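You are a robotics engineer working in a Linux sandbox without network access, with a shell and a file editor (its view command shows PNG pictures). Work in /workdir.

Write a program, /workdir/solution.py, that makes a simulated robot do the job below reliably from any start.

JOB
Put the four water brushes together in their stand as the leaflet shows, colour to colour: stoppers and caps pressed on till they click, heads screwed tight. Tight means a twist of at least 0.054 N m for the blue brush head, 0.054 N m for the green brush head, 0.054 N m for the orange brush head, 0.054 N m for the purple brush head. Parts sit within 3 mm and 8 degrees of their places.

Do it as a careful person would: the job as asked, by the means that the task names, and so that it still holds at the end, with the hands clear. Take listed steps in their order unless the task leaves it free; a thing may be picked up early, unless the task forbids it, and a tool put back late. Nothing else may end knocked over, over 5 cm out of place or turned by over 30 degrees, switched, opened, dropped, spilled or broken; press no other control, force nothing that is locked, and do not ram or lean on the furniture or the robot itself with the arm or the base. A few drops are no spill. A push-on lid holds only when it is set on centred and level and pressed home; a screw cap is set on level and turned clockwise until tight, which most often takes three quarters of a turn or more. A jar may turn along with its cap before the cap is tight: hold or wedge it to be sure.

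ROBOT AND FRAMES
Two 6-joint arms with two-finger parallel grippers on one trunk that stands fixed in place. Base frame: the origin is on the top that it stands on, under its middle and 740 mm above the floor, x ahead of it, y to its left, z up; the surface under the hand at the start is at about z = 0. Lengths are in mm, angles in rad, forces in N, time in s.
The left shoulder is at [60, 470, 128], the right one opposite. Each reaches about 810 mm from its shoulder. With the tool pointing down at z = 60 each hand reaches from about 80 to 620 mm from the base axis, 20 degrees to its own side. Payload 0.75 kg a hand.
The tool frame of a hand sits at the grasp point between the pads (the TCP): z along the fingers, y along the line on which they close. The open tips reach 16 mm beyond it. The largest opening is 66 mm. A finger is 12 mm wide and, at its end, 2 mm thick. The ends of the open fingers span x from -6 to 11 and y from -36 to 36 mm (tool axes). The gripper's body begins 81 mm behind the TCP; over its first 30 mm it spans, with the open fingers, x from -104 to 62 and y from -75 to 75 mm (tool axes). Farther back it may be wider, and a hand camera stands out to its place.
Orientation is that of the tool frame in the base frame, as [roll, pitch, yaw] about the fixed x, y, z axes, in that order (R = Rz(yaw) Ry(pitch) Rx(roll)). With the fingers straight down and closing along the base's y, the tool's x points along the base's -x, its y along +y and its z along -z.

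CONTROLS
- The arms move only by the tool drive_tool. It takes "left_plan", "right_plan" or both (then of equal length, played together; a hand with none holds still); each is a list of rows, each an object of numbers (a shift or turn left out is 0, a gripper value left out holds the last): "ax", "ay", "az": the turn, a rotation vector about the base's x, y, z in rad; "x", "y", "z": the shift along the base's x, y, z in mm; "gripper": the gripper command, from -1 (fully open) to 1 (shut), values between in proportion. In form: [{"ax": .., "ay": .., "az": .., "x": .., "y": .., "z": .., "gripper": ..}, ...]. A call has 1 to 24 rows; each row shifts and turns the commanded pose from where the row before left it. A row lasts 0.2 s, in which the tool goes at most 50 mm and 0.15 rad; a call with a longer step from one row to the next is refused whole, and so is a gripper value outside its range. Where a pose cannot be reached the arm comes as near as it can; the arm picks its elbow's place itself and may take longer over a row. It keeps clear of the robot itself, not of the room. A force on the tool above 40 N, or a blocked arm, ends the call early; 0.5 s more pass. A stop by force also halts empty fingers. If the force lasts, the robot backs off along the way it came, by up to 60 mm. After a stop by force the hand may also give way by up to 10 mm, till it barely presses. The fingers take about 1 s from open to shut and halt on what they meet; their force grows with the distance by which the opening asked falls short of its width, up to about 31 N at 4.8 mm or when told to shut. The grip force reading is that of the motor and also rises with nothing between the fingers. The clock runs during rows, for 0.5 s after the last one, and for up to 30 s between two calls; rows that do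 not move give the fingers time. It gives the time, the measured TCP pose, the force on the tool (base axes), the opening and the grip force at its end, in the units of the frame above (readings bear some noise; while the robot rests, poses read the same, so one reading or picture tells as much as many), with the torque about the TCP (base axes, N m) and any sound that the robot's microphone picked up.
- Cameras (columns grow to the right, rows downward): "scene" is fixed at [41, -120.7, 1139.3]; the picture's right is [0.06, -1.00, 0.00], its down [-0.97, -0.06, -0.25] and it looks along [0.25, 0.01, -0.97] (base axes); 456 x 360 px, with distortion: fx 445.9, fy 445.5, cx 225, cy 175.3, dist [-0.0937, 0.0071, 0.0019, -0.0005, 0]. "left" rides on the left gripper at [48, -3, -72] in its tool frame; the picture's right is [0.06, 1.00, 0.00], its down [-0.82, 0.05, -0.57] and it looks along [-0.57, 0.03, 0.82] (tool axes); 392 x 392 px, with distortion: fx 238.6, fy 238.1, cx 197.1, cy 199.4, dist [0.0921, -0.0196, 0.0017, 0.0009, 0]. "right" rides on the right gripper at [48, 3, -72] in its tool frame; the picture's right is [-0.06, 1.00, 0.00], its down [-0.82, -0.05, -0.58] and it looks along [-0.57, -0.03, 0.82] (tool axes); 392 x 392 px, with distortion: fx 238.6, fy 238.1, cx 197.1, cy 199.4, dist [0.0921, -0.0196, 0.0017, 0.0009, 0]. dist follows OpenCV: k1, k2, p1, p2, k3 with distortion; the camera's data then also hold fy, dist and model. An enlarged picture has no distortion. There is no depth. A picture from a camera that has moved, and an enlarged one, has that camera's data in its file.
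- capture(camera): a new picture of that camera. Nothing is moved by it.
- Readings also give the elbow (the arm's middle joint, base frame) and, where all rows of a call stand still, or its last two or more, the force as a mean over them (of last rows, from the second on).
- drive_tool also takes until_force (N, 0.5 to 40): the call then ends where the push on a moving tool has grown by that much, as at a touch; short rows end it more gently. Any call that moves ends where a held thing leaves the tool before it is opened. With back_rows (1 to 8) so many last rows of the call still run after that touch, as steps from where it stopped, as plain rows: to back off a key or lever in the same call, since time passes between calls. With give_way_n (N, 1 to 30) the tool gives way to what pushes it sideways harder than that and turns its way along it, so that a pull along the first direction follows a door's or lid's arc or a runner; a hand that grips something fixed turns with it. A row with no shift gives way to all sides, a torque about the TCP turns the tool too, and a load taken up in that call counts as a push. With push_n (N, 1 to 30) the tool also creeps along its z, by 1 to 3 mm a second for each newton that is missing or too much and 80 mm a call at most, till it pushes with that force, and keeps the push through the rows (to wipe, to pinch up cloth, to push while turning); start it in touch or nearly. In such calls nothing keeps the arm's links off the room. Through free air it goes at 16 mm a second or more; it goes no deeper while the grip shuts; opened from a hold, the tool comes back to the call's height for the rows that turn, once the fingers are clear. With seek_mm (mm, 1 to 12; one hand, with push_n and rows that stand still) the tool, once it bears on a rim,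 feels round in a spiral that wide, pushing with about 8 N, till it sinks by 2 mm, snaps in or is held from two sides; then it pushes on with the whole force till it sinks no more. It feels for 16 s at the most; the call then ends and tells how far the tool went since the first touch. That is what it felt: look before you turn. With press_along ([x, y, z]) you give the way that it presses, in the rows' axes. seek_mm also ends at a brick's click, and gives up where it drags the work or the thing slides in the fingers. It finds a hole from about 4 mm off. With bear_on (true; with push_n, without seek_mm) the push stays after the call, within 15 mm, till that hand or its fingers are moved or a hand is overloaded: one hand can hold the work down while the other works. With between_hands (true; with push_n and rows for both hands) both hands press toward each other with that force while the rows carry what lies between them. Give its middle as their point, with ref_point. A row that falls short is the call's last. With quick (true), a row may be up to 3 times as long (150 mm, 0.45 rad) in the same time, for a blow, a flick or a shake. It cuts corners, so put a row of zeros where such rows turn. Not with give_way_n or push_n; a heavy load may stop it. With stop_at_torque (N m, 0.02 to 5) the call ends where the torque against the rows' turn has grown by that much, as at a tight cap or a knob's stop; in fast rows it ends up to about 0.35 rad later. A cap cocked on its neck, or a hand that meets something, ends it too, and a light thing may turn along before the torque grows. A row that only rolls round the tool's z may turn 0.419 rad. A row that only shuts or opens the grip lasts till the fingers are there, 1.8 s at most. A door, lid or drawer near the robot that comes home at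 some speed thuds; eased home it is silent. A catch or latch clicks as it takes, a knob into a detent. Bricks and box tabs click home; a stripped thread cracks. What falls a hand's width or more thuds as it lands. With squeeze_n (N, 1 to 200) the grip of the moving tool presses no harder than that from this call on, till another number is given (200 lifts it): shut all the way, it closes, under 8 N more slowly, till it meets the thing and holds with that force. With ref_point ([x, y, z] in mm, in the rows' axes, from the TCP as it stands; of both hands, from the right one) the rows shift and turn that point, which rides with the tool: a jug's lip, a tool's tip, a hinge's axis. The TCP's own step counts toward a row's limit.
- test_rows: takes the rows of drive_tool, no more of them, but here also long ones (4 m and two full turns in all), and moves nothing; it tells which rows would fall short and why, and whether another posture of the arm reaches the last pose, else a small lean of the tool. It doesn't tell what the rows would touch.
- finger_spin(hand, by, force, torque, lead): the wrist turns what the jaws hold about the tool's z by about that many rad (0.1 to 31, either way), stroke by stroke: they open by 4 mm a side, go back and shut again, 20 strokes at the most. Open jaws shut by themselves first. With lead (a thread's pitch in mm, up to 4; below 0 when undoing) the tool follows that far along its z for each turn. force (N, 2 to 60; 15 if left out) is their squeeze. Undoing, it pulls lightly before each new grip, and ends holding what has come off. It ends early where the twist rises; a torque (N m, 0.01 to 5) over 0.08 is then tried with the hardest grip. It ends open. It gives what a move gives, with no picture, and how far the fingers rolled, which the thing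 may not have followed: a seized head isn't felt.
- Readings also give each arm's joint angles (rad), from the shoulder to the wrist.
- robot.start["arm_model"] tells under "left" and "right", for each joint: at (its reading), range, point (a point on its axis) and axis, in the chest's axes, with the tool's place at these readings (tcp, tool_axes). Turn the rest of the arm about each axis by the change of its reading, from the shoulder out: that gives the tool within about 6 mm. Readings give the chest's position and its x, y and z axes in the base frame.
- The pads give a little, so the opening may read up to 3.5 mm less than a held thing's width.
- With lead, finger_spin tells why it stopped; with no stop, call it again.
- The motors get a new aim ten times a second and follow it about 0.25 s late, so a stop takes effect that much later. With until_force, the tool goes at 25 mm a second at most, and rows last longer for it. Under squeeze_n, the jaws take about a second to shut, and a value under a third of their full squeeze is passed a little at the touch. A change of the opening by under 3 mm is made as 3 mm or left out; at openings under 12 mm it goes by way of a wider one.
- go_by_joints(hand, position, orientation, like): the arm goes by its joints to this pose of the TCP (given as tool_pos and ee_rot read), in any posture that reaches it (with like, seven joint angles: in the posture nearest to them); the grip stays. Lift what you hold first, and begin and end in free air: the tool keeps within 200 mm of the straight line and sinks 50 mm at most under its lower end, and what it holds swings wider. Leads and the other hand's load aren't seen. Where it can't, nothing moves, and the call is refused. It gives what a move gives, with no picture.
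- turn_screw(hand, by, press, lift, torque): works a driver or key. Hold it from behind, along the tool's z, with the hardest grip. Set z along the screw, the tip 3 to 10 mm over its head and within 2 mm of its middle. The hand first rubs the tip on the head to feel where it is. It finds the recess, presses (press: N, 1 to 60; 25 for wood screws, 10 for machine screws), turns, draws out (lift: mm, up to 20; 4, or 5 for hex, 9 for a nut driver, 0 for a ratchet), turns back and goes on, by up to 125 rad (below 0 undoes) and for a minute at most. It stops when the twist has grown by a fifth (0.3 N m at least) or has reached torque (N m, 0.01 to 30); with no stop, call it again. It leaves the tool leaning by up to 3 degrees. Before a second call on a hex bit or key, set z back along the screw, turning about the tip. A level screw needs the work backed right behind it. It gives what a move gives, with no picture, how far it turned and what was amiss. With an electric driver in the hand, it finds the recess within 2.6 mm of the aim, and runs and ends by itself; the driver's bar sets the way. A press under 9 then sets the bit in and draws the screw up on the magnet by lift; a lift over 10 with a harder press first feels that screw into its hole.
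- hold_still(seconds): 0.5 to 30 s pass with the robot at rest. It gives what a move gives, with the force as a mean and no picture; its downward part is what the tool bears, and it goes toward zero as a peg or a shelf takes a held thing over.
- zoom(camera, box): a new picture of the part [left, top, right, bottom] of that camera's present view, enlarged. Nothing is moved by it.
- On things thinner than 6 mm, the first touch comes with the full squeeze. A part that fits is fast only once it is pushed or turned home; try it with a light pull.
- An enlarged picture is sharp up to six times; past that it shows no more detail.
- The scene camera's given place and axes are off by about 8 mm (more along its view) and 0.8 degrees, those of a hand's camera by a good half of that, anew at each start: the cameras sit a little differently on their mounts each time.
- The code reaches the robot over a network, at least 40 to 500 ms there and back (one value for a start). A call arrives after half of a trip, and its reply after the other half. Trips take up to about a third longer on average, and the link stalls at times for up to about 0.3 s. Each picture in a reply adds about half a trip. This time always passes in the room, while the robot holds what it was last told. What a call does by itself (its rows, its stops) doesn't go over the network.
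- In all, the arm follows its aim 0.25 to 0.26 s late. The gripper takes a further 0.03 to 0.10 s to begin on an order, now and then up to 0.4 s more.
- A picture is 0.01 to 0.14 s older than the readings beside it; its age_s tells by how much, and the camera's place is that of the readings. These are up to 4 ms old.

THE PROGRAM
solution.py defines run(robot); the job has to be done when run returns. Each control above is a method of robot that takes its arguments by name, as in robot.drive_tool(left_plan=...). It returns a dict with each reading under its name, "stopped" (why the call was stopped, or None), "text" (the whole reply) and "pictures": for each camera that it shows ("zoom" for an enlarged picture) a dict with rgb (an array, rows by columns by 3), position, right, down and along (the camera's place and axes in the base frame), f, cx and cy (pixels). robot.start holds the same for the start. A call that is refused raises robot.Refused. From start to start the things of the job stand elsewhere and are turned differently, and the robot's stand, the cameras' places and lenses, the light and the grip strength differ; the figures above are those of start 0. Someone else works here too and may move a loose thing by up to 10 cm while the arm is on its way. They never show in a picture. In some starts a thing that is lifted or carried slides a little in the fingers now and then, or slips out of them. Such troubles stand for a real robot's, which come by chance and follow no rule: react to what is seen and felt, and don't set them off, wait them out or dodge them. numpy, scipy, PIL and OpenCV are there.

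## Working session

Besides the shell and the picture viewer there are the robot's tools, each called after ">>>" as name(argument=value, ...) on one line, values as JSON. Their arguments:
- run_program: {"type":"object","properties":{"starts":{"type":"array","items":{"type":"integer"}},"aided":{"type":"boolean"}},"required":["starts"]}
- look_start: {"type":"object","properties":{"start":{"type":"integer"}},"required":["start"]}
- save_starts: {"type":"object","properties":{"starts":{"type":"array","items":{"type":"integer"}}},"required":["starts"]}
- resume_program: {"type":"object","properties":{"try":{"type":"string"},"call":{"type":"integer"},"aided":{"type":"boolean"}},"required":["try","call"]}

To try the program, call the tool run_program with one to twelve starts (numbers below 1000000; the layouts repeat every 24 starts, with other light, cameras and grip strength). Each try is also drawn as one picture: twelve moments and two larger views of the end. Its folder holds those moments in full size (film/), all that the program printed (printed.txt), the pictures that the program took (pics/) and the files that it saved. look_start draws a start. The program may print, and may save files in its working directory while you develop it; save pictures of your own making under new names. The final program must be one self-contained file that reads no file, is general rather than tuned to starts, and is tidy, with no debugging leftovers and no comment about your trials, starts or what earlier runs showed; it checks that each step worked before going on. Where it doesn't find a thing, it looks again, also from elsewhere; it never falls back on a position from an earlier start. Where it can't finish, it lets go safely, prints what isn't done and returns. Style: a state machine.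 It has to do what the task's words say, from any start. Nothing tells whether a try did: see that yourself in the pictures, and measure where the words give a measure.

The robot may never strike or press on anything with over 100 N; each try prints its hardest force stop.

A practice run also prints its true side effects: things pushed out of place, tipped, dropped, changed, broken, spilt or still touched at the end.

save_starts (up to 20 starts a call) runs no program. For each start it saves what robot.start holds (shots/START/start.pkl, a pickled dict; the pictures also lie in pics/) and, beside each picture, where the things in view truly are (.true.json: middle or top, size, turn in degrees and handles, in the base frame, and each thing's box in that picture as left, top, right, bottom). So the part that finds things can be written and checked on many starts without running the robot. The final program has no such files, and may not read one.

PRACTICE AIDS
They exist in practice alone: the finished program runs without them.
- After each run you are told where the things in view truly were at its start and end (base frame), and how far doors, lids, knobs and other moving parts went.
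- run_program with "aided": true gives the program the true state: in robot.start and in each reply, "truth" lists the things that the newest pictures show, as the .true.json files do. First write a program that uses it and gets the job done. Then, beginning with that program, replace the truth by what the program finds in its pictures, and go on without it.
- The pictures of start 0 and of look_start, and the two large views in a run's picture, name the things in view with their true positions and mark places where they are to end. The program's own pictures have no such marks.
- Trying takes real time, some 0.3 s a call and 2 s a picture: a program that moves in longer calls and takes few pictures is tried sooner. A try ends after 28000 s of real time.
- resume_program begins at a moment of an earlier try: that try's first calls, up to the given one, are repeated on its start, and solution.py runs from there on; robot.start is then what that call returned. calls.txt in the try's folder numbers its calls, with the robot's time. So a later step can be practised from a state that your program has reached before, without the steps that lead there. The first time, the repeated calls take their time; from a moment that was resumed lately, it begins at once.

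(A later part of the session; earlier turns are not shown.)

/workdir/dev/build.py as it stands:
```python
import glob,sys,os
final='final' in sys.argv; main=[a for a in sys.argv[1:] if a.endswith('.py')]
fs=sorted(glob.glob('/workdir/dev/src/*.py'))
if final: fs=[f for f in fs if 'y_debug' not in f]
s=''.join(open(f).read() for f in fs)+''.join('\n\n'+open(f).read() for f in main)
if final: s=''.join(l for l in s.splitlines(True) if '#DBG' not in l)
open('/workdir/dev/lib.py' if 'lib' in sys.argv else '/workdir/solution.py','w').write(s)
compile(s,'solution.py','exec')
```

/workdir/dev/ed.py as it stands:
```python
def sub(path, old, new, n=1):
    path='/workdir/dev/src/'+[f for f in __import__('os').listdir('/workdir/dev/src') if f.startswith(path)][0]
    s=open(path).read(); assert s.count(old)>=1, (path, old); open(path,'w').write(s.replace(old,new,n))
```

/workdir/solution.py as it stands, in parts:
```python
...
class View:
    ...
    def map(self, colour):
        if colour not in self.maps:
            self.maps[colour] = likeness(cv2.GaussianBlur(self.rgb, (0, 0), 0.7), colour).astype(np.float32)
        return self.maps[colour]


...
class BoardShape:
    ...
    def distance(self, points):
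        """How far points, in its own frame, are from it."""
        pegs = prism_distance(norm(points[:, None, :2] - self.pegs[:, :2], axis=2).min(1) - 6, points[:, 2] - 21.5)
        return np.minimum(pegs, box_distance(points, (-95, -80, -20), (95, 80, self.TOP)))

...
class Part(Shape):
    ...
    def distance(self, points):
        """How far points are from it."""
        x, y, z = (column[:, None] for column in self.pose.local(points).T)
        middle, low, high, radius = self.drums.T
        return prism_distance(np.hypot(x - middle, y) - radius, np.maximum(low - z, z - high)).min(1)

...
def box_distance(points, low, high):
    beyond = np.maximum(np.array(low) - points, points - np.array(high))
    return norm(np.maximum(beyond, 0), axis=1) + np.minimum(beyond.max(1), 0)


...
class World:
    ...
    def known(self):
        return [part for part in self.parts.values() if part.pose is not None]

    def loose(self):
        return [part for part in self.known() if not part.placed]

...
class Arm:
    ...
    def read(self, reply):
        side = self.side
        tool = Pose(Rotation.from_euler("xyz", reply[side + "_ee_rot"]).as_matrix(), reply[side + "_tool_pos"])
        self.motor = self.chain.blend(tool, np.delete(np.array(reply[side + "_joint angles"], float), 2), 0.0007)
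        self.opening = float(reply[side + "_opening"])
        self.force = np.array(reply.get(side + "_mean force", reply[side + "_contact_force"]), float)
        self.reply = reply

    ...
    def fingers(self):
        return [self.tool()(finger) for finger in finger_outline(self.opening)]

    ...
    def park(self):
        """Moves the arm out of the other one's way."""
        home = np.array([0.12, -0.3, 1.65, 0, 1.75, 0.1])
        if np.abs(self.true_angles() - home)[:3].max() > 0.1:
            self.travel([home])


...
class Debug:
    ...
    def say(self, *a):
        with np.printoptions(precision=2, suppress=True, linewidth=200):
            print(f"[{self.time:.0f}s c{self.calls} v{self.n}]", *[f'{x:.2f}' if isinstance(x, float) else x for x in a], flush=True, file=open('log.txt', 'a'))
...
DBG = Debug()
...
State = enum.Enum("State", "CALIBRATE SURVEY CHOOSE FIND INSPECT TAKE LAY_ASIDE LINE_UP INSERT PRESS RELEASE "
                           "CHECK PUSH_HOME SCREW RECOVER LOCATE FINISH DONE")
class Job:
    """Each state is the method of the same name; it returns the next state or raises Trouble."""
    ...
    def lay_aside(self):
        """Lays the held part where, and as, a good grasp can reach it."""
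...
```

```bash
cd /workdir/dev && sed -n '1,/^class Fit/p' src/b_vision.py; cat src/c_stand.py src/d2_furniture.py
```

```text
# ---------------------------------------------------------------- pictures

COLOURS = ("blue", "green", "orange", "purple")
DARK, LIGHT, PAPER = "dark", "light", "paper"


def likeness(rgb, colour):
    """How much pixels look like a colour: about 0 for wood and 1 for the colour itself."""
    r, g, b = (np.log(rgb[..., i] + 10.0) for i in range(3))
    if colour == "blue":
        value = np.minimum(0.35 - 1.2 * (r - g), 0.45 - 1.2 * (g - b))
    elif colour == "green":
        value = np.minimum(0.27 - 1.05 * (r - g), 0.1 + 1.5 * (g - b))
    elif colour == "purple":
        value = np.minimum(0.35 - 0.97 * (g - b), 0.1 + 1.7 * (r - g))
    elif colour == "orange":
        value = np.minimum((0.25 * rgb[..., 0] + 0.5 * rgb[..., 1] - rgb[..., 2] - 15) / 45, 5 * (r - g))
    elif colour == PAPER:
        value = np.minimum(1.3 - 3.5 * np.abs(r - g) - 1.2 * np.abs(g - b - 0.1), 1.5 * (g - 3.9))
    else:
        return r * (-0.8 if colour == DARK else 1.6)
    return np.clip(value, -0.1, 1.2)


def finger_outline(opening):
    """Corners of the two fingers in the tool frame."""
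    levels = ((16, -2, 7, 2), (0, -8, 11, 10), (-20, -17, 21, 19), (-38, -25, 31, 26), (-62, -22, 27, 27))
    return [np.array([(x, side * (opening / 2 + y), z) for z, back, front, thick in levels
                      for x in (back, front) for y in (0, thick)], float) for side in (1, -1)]


class View:
    """A picture without distortion, with the place of its camera."""

    def __init__(self, picture, camera, tool, opening):
        self.rgb = np.asarray(picture["rgb"], np.float32)
        self.f = np.array([picture["f"], picture.get("fy", picture["f"])], float)
        self.centre = np.array([picture["cx"], picture["cy"]], float)
        self.size = np.array(self.rgb.shape[1::-1])
        self.camera, self.tool = camera, tool
        self.maps = {}
        self.open = np.ones(self.rgb.shape[:2], np.float32)
        for finger in finger_outline(opening):
            self.hide(tool(finger), 1.0)

    def project(self, points):
        local = self.camera.local(points)
        return local[..., :2] / np.maximum(local[..., 2:], 1.0) * self.f + self.centre

    def rays(self, pixels):
        flat = (np.asarray(pixels, float) - self.centre) / self.f
        return unit(np.concatenate([flat, np.ones_like(flat[..., :1])], -1)) @ self.camera.R.T

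    def on_level(self, pixels, height):
        rays = self.rays(pixels)
        return self.camera.p + rays * (height - self.camera.p[2]) / np.minimum(rays[..., 2:], -1e-3)

    def scale(self, point):
        """Pixels per mm at a point."""
        return self.f[0] / max(self.camera.local(point)[2], 1.0)

    def hull(self, points):
        """The outline of a convex thing, cut off just ahead of the camera."""
        depth = self.camera.local(points)[:, 2] - 15
        front, back = points[depth > 0], points[depth <= 0]
        t = (depth[depth > 0, None] / (depth[depth > 0, None] - depth[depth <= 0]))[..., None]
        cuts = (front[:, None] * (1 - t) + back * t).reshape(-1, 3)
        return cv2.convexHull(np.clip(self.project(np.vstack([front, cuts])), -3e4, 3e4).round().astype(np.int32))

    def hide(self, corners, margin):
        """Marks what lies behind a convex thing as not seen."""
        depth = self.camera.local(corners)[:, 2]
        if depth.max() > 20:
            hull = self.hull(corners)
            cv2.fillConvexPoly(self.open, hull, 0)
            cv2.polylines(self.open, [hull], True, 0, max(1, int(2 * margin * self.f[0] / max(depth.mean(), 60))))

    def without(self, things, margin=0.7):
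        """A copy in which what lies behind the given convex things is not seen."""
        view = copy.copy(self)
        view.open = self.open.copy()
        for corners in things:
            view.hide(corners, margin)
        return view

    def sample(self, image, pixels, border=None):
        grid = np.clip(pixels, -1e3, 1e4).reshape(-1, pixels.shape[-2], 2).astype(np.float32)
        mode = cv2.BORDER_REPLICATE if border is None else cv2.BORDER_CONSTANT
        out = [cv2.remap(image, grid[i:i + 30000], None, cv2.INTER_LINEAR, borderMode=mode, borderValue=border or 0)
               for i in range(0, len(grid), 30000)]
        return np.concatenate(out).reshape(pixels.shape[:-1] + image.shape[2:])

    def sees(self, points):
        return self.sample(self.open, self.project(points), 0) > 0.99

    def map(self, colour):
        if colour not in self.maps:
            self.maps[colour] = likeness(cv2.GaussianBlur(self.rgb, (0, 0), 0.7), colour).astype(np.float32)
        return self.maps[colour]


class Edges:
    """Points on a thing's edges, in its own frame, each with the edge's direction, the way to its
    inner side, and the colour that this side has."""

    def __init__(self, points, along, inward, colours):
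        self.points, self.along, self.inward = (np.array(a, float).reshape(-1, 3) for a in (points, along, inward))
        self.colours = np.array(colours)

    @staticmethod
    def joined(many):
        return Edges(*(np.concatenate([getattr(e, name) for e in many]) for name in ("points", "along", "inward", "colours")))

    @staticmethod
    def line(a, b, inward, colour, n):
        a, b = np.array(a, float), np.array(b, float)
        return Edges(np.linspace(a, b, n + 2)[1:-1], [unit(b - a)] * n, [inward] * n, [colour] * n)

    @staticmethod
    def circle(centre, radius, colour, n, inward=None):
        out = np.array([rot_z(a) @ X for a in np.arange(n) * 2 * np.pi / n])
        return Edges(centre + radius * out, np.cross(Z, out), -out if inward is None else [inward] * n, [colour] * n)

    def only(self, keep):
        return Edges(self.points[keep], self.along[keep], self.inward[keep], self.colours[keep])

    def in_view(self, view, pose):
        """Their pixels and the outward normals in the picture."""
        pixels = view.project(pose(self.points))
        along = unit(view.project(pose(self.points + 0.05 * self.along)) - pixels)
        normals = np.column_stack([along[:, 1], -along[:, 0]])
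        inward = view.project(pose(self.points + 0.05 * self.inward)) - pixels
        return pixels, normals * np.where((inward * normals).sum(1) > 0, -1, 1)[:, None]


def find_edges(view, pixels, normals, colours, reach):
    """For each point, how far along its normal the picture shows the edge, and whether it does."""
    step, half = 0.5, 4
    n = int(np.ceil(reach / step)) + 2 * half
    offsets = np.arange(-n, n + 1) * step
    places = pixels[:, None] + normals[:, None] * offsets[None, :, None]
    profile = sum(view.sample(view.rgb, places + side * normals[:, None, ::-1] * [1, -1]) for side in (-1, 0, 1)) / 3
    value = np.zeros(profile.shape[:2])
    for colour in set(colours):
        value[colours == colour] = likeness(profile[colours == colour], colour)
    total = np.cumsum(np.dstack([value, np.log(profile + 10)]), 1)
    at = np.arange(2 * half, len(offsets) - 2 * half)
    drops = ((total[:, at - 1] - total[:, at - half - 2]) - (total[:, at + half + 1] - total[:, at])) / (half + 1)
    shading = np.minimum(np.abs(drops[..., 1:]).max(2), 0.5) * np.isin(colours, COLOURS)[:, None]
    drop = drops[..., 0] + 0.45 * shading * np.clip(drops[..., 0] / 0.07, 0, 1)
    best = np.argmax(drop * (1 - 0.25 * (offsets[at] / reach) ** 2), 1)
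    rows, k = np.arange(len(pixels)), at[best]
    window = profile[rows[:, None], k[:, None] + np.arange(-half - 1, half + 2)]
    inner, outer = window[:, :2].mean(1), window[:, -2:].mean(1)
    contrast = inner - outer
    share = np.einsum("nkc,nc->nk", window[:, 1:-1] - outer[:, None], contrast) / ((contrast ** 2).sum(1)[:, None] + 1)
    share = np.clip(share, -0.1, 1.1)
    found = offsets[k] + step * (share.sum(1) - half - 0.5)
    seen = view.sample(view.open, (pixels + normals * found[:, None])[None], 0)[0] > 0.99
    return found, seen & (drop[rows, best] > 0.17)


class Fit:


# ---------------------------------------------------------------- the stand

def box_corners(low, high):
    return np.array(list(itertools.product(*zip(low, high))), float)


class StandShape:
    """The stand. Its x runs along the row of holes from blue to purple; the colour marks are at -y."""
    TOP, FLOOR = 46.0, 16.0
    HOLE_X = dict(zip(COLOURS, (-90.0, -30.0, 30.0, 90.0)))
    BLOCK = ((-120, -33.9, 0), (120, 26.1, TOP))
    PLATE = ((-125, -48.1, 0), (125, 40.1, 8.15))
    MARK_Y = -23.0

    def __init__(self):
        self.filled = {}
        self.mark_corners = {}
        lines = []

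        def rectangle(centre, u, v, colour, facing):
            for a, b, n in ((u, v, 5), (v, u, 4)):
                lines.extend((Edges.line(centre + s * b - a, centre + s * b + a, -s * unit(b), colour, n), facing) for s in (1, -1))
            return np.array([centre + s * u + t * v for s in (1, -1) for t in (1, -1)])

        for colour, x in self.HOLE_X.items():
            rectangle(np.array([x, 0, self.TOP]), 11 * X, 8.5 * Y, DARK, Z)
            count = len(lines)
            self.mark_corners[colour] = [rectangle(np.array([x, self.MARK_Y, self.TOP]), 14 * X, 8 * Y, colour, Z),
                                         rectangle(np.array([x, self.BLOCK[0][1], 27.8]), 14 * X, 7.9 * Z, colour, -Y)]
            if colour == "orange":  # too like the wood to be measured
                del lines[count:]
        for s, block, plate in zip((-1, 1), self.BLOCK, self.PLATE):
            for y, z, inward in ((block[1], self.PLATE[1][2], s * Y), (plate[1], 0, Z)):
                lines.append((Edges.line((-120, y, z), (120, y, z), inward, DARK, 14), s * Y))
        self.all = Edges.joined([edges for edges, _ in lines])
        self.facing = np.array([facing for edges, facing in lines for _ in edges.points])

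    def marks(self, colour, eye):
        """Corners of the marks of a colour that can be seen from a point."""
        return self.mark_corners[colour][:2 if eye[1] < self.BLOCK[0][1] else 1]

    def edges(self, view, pose):
        """The edges that face a camera and that no brush hides; filled tells how high each brush stands."""
        points = self.all.points
        to_eye = unit(pose.local(view.camera.p) - points)
        keep = ((to_eye * self.facing).sum(1) > 0.15) & (view.camera.local(pose(points))[:, 2] > 25)
        for colour, top in self.filled.items():
            offset, flat = self.HOLE_X[colour] * X[:2] - points[:, :2], to_eye[:, :2]
            along = np.maximum((offset * flat).sum(1) / ((flat ** 2).sum(1) + 1e-9), 0)
            keep &= (norm(offset - along[:, None] * flat, axis=1) > 13.5) | (points[:, 2] + along * to_eye[:, 2] > top)
        return self.all.only(keep)


def contrast_score(view, shape, pose):
    """A rough measure of how well a shape's edges lie on those of the picture."""
    edges = shape.edges(view, pose)
    if len(edges.points) == 0:
        return 0.0
    inner, outer = (view.project(pose(edges.points + s * edges.inward)) for s in (2.5, -2.5))
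    seen = view.sample(view.open, inner[None], 0)[0] > 0.99
    score = 0.0
    for colour in set(edges.colours[seen]):
        take = seen & (edges.colours == colour)
        step = view.sample(view.map(colour), inner[take][None]) - view.sample(view.map(colour), outer[take][None])
        score += np.clip(step, -0.4, 0.4).sum()
    return score


def stand_guesses(view, expected):
    """Poses near the expected one, and those that would put two of the stand's marks on patches in the picture."""
    if expected is not None:
        for x, y, yaw in itertools.product(range(-24, 25, 6), range(-24, 25, 6), (-0.08, 0, 0.08)):
            yield expected * flat_pose(x, y, yaw)
    marks = {}
    for colour in ("blue", "green", "purple"):
        marks[colour] = []
        for pixels in blobs((view.map(colour) > 0.5) & (view.open > 0.5), 12):
            if view.rays(pixels.mean(0))[2] < -0.3:
                points = view.on_level(pixels, StandShape.TOP)
                if 6 < np.sqrt(points.var(0).sum()) < 15:
                    marks[colour].append(points.mean(0))
    for one, two in itertools.combinations(marks, 2):
        gap = StandShape.HOLE_X[two] - StandShape.HOLE_X[one]
        for a, b in itertools.product(marks[one], marks[two]):
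            stretch = norm(b - a) / gap
            if 0.8 < stretch < 1.25:
                middle = view.camera.p + ((a + b) / 2 - view.camera.p) / stretch
                R = rot_z(np.arctan2(*(b - a)[1::-1]))
                yield Pose(R, middle - R @ [StandShape.HOLE_X[one] + gap / 2, StandShape.MARK_Y, StandShape.TOP])


def fit_stand(view, shape, expected):
    """The stand as it appears in a view, sought at the expected pose first and then anywhere."""
    spread, best = (30, 30, 30, 0.1, 0.1, 0.1), Fit(None)
    if expected is not None:
        best = fit_pose(shape, [view], expected, spread, (4, 3, 2, 1.5, 1))
    if best.share < 0.75:
        guesses = sorted(stand_guesses(view, expected), key=lambda pose: -contrast_score(view, shape, pose))
        for guess in guesses[:4]:
            fit = fit_pose(shape, [view], guess, spread, (7, 5, 4, 3, 2, 1.5, 1))
            if fit.count * fit.share > best.count * best.share:
                best = fit
    return best if best.share > 0.6 and best.count > 70 - 7 * len(shape.filled) else None


# ---------------------------------------------------------------- the peg board and the leaflet

class BoardShape:
    """The peg board. Its x runs along the row of holes, which is at -y."""
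    TOP = 14.0

    def __init__(self):
        self.holes = np.array([(x, -55, self.TOP) for x in (-72, -24, 24, 72)])
        corners = np.array([(x, y, self.TOP) for x, y in ((-95, -80), (95, -80), (95, 80), (-95, 80))])
        sides = [Edges.line(a, b, np.cross(Z, unit(b - a)), LIGHT, 16) for a, b in zip(corners, np.roll(corners, -1, 0))]
        self.all = Edges.joined(sides + [Edges.circle(hole, 4.6, DARK, 8) for hole in self.holes])
        self.pegs = np.array([(x, y, 0) for x in self.holes[:, 0] for y in (0, 55)])

    def edges(self, view, pose):
        return self.all

    def distance(self, points):
        """How far points, in its own frame, are from it."""
        pegs = prism_distance(norm(points[:, None, :2] - self.pegs[:, :2], axis=2).min(1) - 6, points[:, 2] - 21.5)
        return np.minimum(pegs, box_distance(points, (-95, -80, -20), (95, 80, self.TOP)))

    def guesses(self, view):
        """Poses that would put two of its holes on dark spots in a picture."""
        dark = view.map(DARK)
        spots = []
        for pixels in blobs((dark - cv2.blur(dark, (25, 25)) > 0.3) & (view.open > 0.5), 20):
            points = view.on_level(pixels, self.TOP)
            spread = np.sqrt(np.abs(np.linalg.eigvalsh(np.cov(points[:, :2].T))))
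            if 1.3 < spread[0] and spread[1] < 3.2:
                spots.append(points.mean(0))
        for a, b in itertools.permutations(spots, 2):
            R = rot_z(np.arctan2(*(b - a)[1::-1]))
            for one, two in itertools.combinations(self.holes, 2):
                if abs(norm(b - a) / norm(two - one) - 1) < 0.06:
                    yield Pose(R, (a + b) / 2 - R @ (one + two) / 2)

    def find(self, views):
        guesses = [pose for view in views for pose in self.guesses(view)]
        if not guesses:
            return None
        pose = max(guesses, key=lambda pose: sum(contrast_score(view, self, pose) for view in views))
        fit = fit_pose(self, views, pose, (10, 10, 1.5, 0.004, 0.004, 0.1), (5, 4, 3, 2, 2))
        return fit if fit.share > 0.3 else None


class LeafletShape:
    """The leaflet's front. Its frame is at the middle of its foot, with x towards its back."""
    HALF, HEIGHT, LEAN = 210.0, 266.0, rad(20)

    def __init__(self):
        up = rot_y(self.LEAN) @ Z
        self.all = Edges.joined([Edges.line(-self.HALF * Y + up, self.HALF * Y + up, up, PAPER, 30)] +
                                [Edges.line(s * self.HALF * Y, s * self.HALF * Y + 50 * up, -s * Y, PAPER, 9) for s in (1, -1)])
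        depth = self.HEIGHT * np.tan(self.LEAN)
        self.corners = np.array([(x, y, z) for x, z in ((0, 0), (2 * depth, 0), (depth, self.HEIGHT)) for y in (-self.HALF, self.HALF)])

    def edges(self, view, pose):
        return self.all

    def find(self, views):
        shifts = np.array(list(itertools.product(np.arange(400, 620, 4.0), np.arange(-120, 121, 6.0), [0])))
        best = (0, None)
        views = [view for view in views if (view.map(PAPER) * view.open > 0.6).mean() > 0.01]
        for yaw in rad(np.arange(-10, 10.1, 1.25)):
            score = np.zeros(len(shifts))
            sides = [shifts[:, None] + (self.all.points + gap * self.all.inward) @ rot_z(yaw).T for gap in (5, -6)]
            for view in views:
                inner, outer = (view.project(points) for points in sides)
                seen = view.sample(view.open, inner, 0) * view.sample(view.open, outer, 0)
                score += (seen * (view.sample(view.map(PAPER), inner) - view.sample(view.map(PAPER), outer))).sum(1)
            best = max(best, (score.max(), Pose(rot_z(yaw), shifts[score.argmax()])), key=lambda item: item[0])
        if best[1] is None:
            return None
        fit = fit_pose(self, views, best[1], (10, 10, 0.1, 0.001, 0.001, 0.05), (7, 5, 3, 3))
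        return fit if fit.count > 15 else None
```

```bash
cd /workdir/dev && cat > /tmp/e1.py <<'E'
from ed import sub
sub('a_','lined up by the hand camera, seated and checked, in the order of\nthe leaflet','lined up by the hand cameras, seated and checked, in the order of\nthe leaflet')
sub('z_','''        self.setbacks = 0

    def run(self, state=State.CALIBRATE):
        while state is not State.DONE:
            DBG.state(self, state)  #DBG
            try:
                state = getattr(self, state.name.lower())()
            except (Trouble, self.robot.Refused) as trouble:
                DBG.say("TROUBLE:", trouble)  #DBG
                self.trouble, state = trouble, State.RECOVER
''','''        self.setbacks = 0
        self.state = State.CALIBRATE

    def run(self):
        while self.state is not State.DONE:
            DBG.state(self, self.state)  #DBG
            try:
                self.state = getattr(self, self.state.name.lower())()
            except (Trouble, self.robot.Refused, np.linalg.LinAlgError, cv2.error) as trouble:
                DBG.say("TROUBLE:", trouble)  #DBG
                self.trouble, self.state = trouble, State.RECOVER
''')
sub('z_','''        for step in [self.lay_aside for arm in self.world.arms if arm.load] + [arm.park for arm in self.world.arms]:
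            try:
                step()
''','''        for arm in 3 * self.world.arms:
            try:
                if arm.load:
                    self.lay_aside()
                arm.park()
''')
sub('z_','"""Lays down what is still held, takes the hands away and tells what is not done."""','"""Lays down what is still held and takes the hands away, in up to three goes; tells what is not done."""')
sub('z_','''        if part.kind == "barrel":
            part.done = height < 2.5
        else:
            part.done = height < 1.2 + 0.6 * part.pushes if part.fastened else height < 0.6 and part.pushes > 1
''','''        if part.kind == "barrel" or part.fastened:
            part.done = height < self.HOME[part.kind] + 0.6 * part.pushes * part.fastened
        else:
            part.done = height < 0.6 and part.pushes > 1
''')
sub('z_','''    TIGHT = 0.08''','''    HOME = {"barrel": 2.5, "stopper": 1.2, "head": 1.2, "cap": 1.8}  # how far above its seat a part may seem to be
    TIGHT = 0.08''')
sub('z_','22 if part.fastened else 30)','22 if part.fastened else min(30 + 4 * part.pushes, 38))')
sub('y_',"try: globals().get('MAIN', Job.run)(job, state)","job.state = state\n        try: globals().get('MAIN', lambda job, state: job.run())(job, state)")
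E
python3 -c "exec(open('/tmp/e1.py').read())" && python3 build.py lib && python3 build.py final && cd .. && grep -n "DBG\|pickle\|open(\|\btime\b\|\bos\." solution.py; wc solution.py; python3 -m pyflakes solution.py 2>&1 | head; python3 - <<'E'
import ast,re,collections
s=open('/workdir/solution.py').read(); t=ast.parse(s)
words=collections.Counter(re.findall(r'[A-Za-z_]\w*',re.sub(r'""".*?"""','',s,flags=re.S)))
for n in ast.walk(t):
    if isinstance(n,(ast.FunctionDef,ast.ClassDef)) and words[n.name]<2 and n.name.upper() not in words: print('unused def',n.name)
loads=collections.Counter(n.attr for n in ast.walk(t) if isinstance(n,ast.Attribute) and isinstance(n.ctx,ast.Load))
names=collections.Counter(n.id for n in ast.walk(t) if isinstance(n,ast.Name) and isinstance(n.ctx,ast.Load))
print('attrs never read',{n.attr for n in ast.walk(t) if isinstance(n,ast.Attribute) and isinstance(n.ctx,ast.Store) and not loads[n.attr]})
for f in ast.walk(t):
    if isinstance(f,ast.FunctionDef):
        ld={n.id for n in ast.walk(f) if isinstance(n,ast.Name) and isinstance(n.ctx,ast.Load)}
        st={n.id for n in ast.walk(f) if isinstance(n,ast.Name) and isinstance(n.ctx,ast.Store)}|{a.arg for a in f.args.args}
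        if st-ld-{'_','self'}: print(f.name,st-ld-{'_','self'})
print('consts',[n.id for n in ast.walk(t) if isinstance(n,ast.Name) and isinstance(n.ctx,ast.Store) and n.id.isupper() and not loads[n.id] and not names[n.id]])
print(max(map(len,s.splitlines())), sum(len(l)>130 for l in s.splitlines()))
E
grep -n "#" solution.py | grep -v "# --"
```

```text
  2393  14454 117591 solution.py
python3.13: No module named pyflakes
unused def __mul__
unused def __call__
attrs never read {'reply'}
edges {'view', 'pose'}
edges {'view', 'pose'}
showing {'pose'}
search {'world'}
consts []
137 10
476:            if colour == "orange":  # too like the wood to be measured
632:SEAT = {"barrel": 0.0, "stopper": 88.0, "head": 85.0, "cap": 111.0}  # above the barrel's bottom
633:ENTRY = {"barrel": 30.0, "stopper": 9.0, "head": 21.0, "cap": 37.0}  # how far a part goes in from first overlap
706:        # Convex coloured pieces, as rings.
715:        # Solid drums: x of the axis, bottom, top, radius.
933:    LOW_THINGS, TALL_THINGS = ((230, 378, 0), (720, 1500, 40)), ((450, 450, 0), (720, 1500, 270))  # of other work
1017:        round_part = [55 - part.distance(points) for part in self.loose() if part in skip]  # where one lies, the table is free
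2036:    HOME = {"barrel": 2.5, "stopper": 1.2, "head": 1.2, "cap": 1.8}  # how far above its seat a part may seem to be
2037:    TIGHT = 0.08  # N m; half as much again as the heads need
```

```bash
cd /workdir/dev && cat > /tmp/e1.py <<'E'
from ed import sub
sub('f_','        self.reply = reply\n','        self.reply = reply  #DBG\n')
sub('h_','''then all over the table."""
        world = self.world

''','''then all over the table."""

''')
for name,doc in (('calibrate','Fits the errors of both arms and their cameras on the stand.'),
 ('survey','Finds the leaflet, the peg board and the loose parts.'),
 ('find','Looks for a part whose place is not known.'),
 ('take','Grasps the part after a last look from just above it, and lifts it.'),
 ('check_hold','Makes sure by the opening that the part is still in the fingers.'),
 ('insert','Lowers the part in stages, and draws it out again if it does not follow.'),
 ('press','Presses a stopper or a cap on while it is still held.'),
 ('release','Lets go, draws the hand back and looks at the part with both cameras.'),
 ('locate','Finds the stand again after it was moved.')):
    sub('z_',f'    def {name}(self):\n',f'    def {name}(self):\n        """{doc}"""\n')
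sub('e_','''    LOW_THINGS, TALL_THINGS = ((230, 378, 0), (720, 1500, 40)), ((450, 450, 0), (720, 1500, 270))  # of other work
''','''    # The left end of the table, where other work lies.
    LOW_THINGS, TALL_THINGS = ((230, 378, 0), (720, 1500, 40)), ((450, 450, 0), (720, 1500, 270))
''')
sub('e_','''        round_part = [55 - part.distance(points) for part in self.loose() if part in skip]  # where one lies, the table is free
        found += [np.max([box_distance(points, *self.LOW_THINGS), *round_part], 0), box_distance(points, *self.TALL_THINGS)]
''','''        free_round_part = [55 - part.distance(points) for part in self.loose() if part in skip]
        found.append(np.max([box_distance(points, *self.LOW_THINGS), *free_round_part], 0))
        found.append(box_distance(points, *self.TALL_THINGS))
''')
E
python3 -c "exec(open('/tmp/e1.py').read())" && python3 build.py lib && python3 build.py final && cp -r src src_034 && cd .. && grep -c DBG solution.py; awk 'length>128{print FILENAME": "FNR": "length}' solution.py | wc -l; tail -25 solution.py; python3 -c "import solution" && md5sum solution.py
```

```text
0
14

    def locate(self):
        """Finds the stand again after it was moved."""
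        part = self.part
        arm = part.holder.other if part.holder else self.world.nearest_arm(self.world.stand.p)
        self.eyes.locate_stand(arm)
        self.eyes.sight_stand(arm, Eyes.STAND_LOOKS[:3])
        return State.LINE_UP if part.holder else State.CHOOSE

    def finish(self):
        """Lays down what is still held and takes the hands away, in up to three goes; tells what is not done."""
        for arm in 3 * self.world.arms:
            try:
                if arm.load:
                    self.lay_aside()
                arm.park()
            except (Trouble, self.robot.Refused) as trouble:
                print(f"While clearing away: {trouble}.")
        left = [part.name for part in self.world.parts.values() if not part.done]
        print("Not done: " + ", ".join(left) if left else "All four brushes are put together.")
        return State.DONE


def run(robot):
    Job(robot).run()
6717f23703c055311417742484990fcc  solution.py
```

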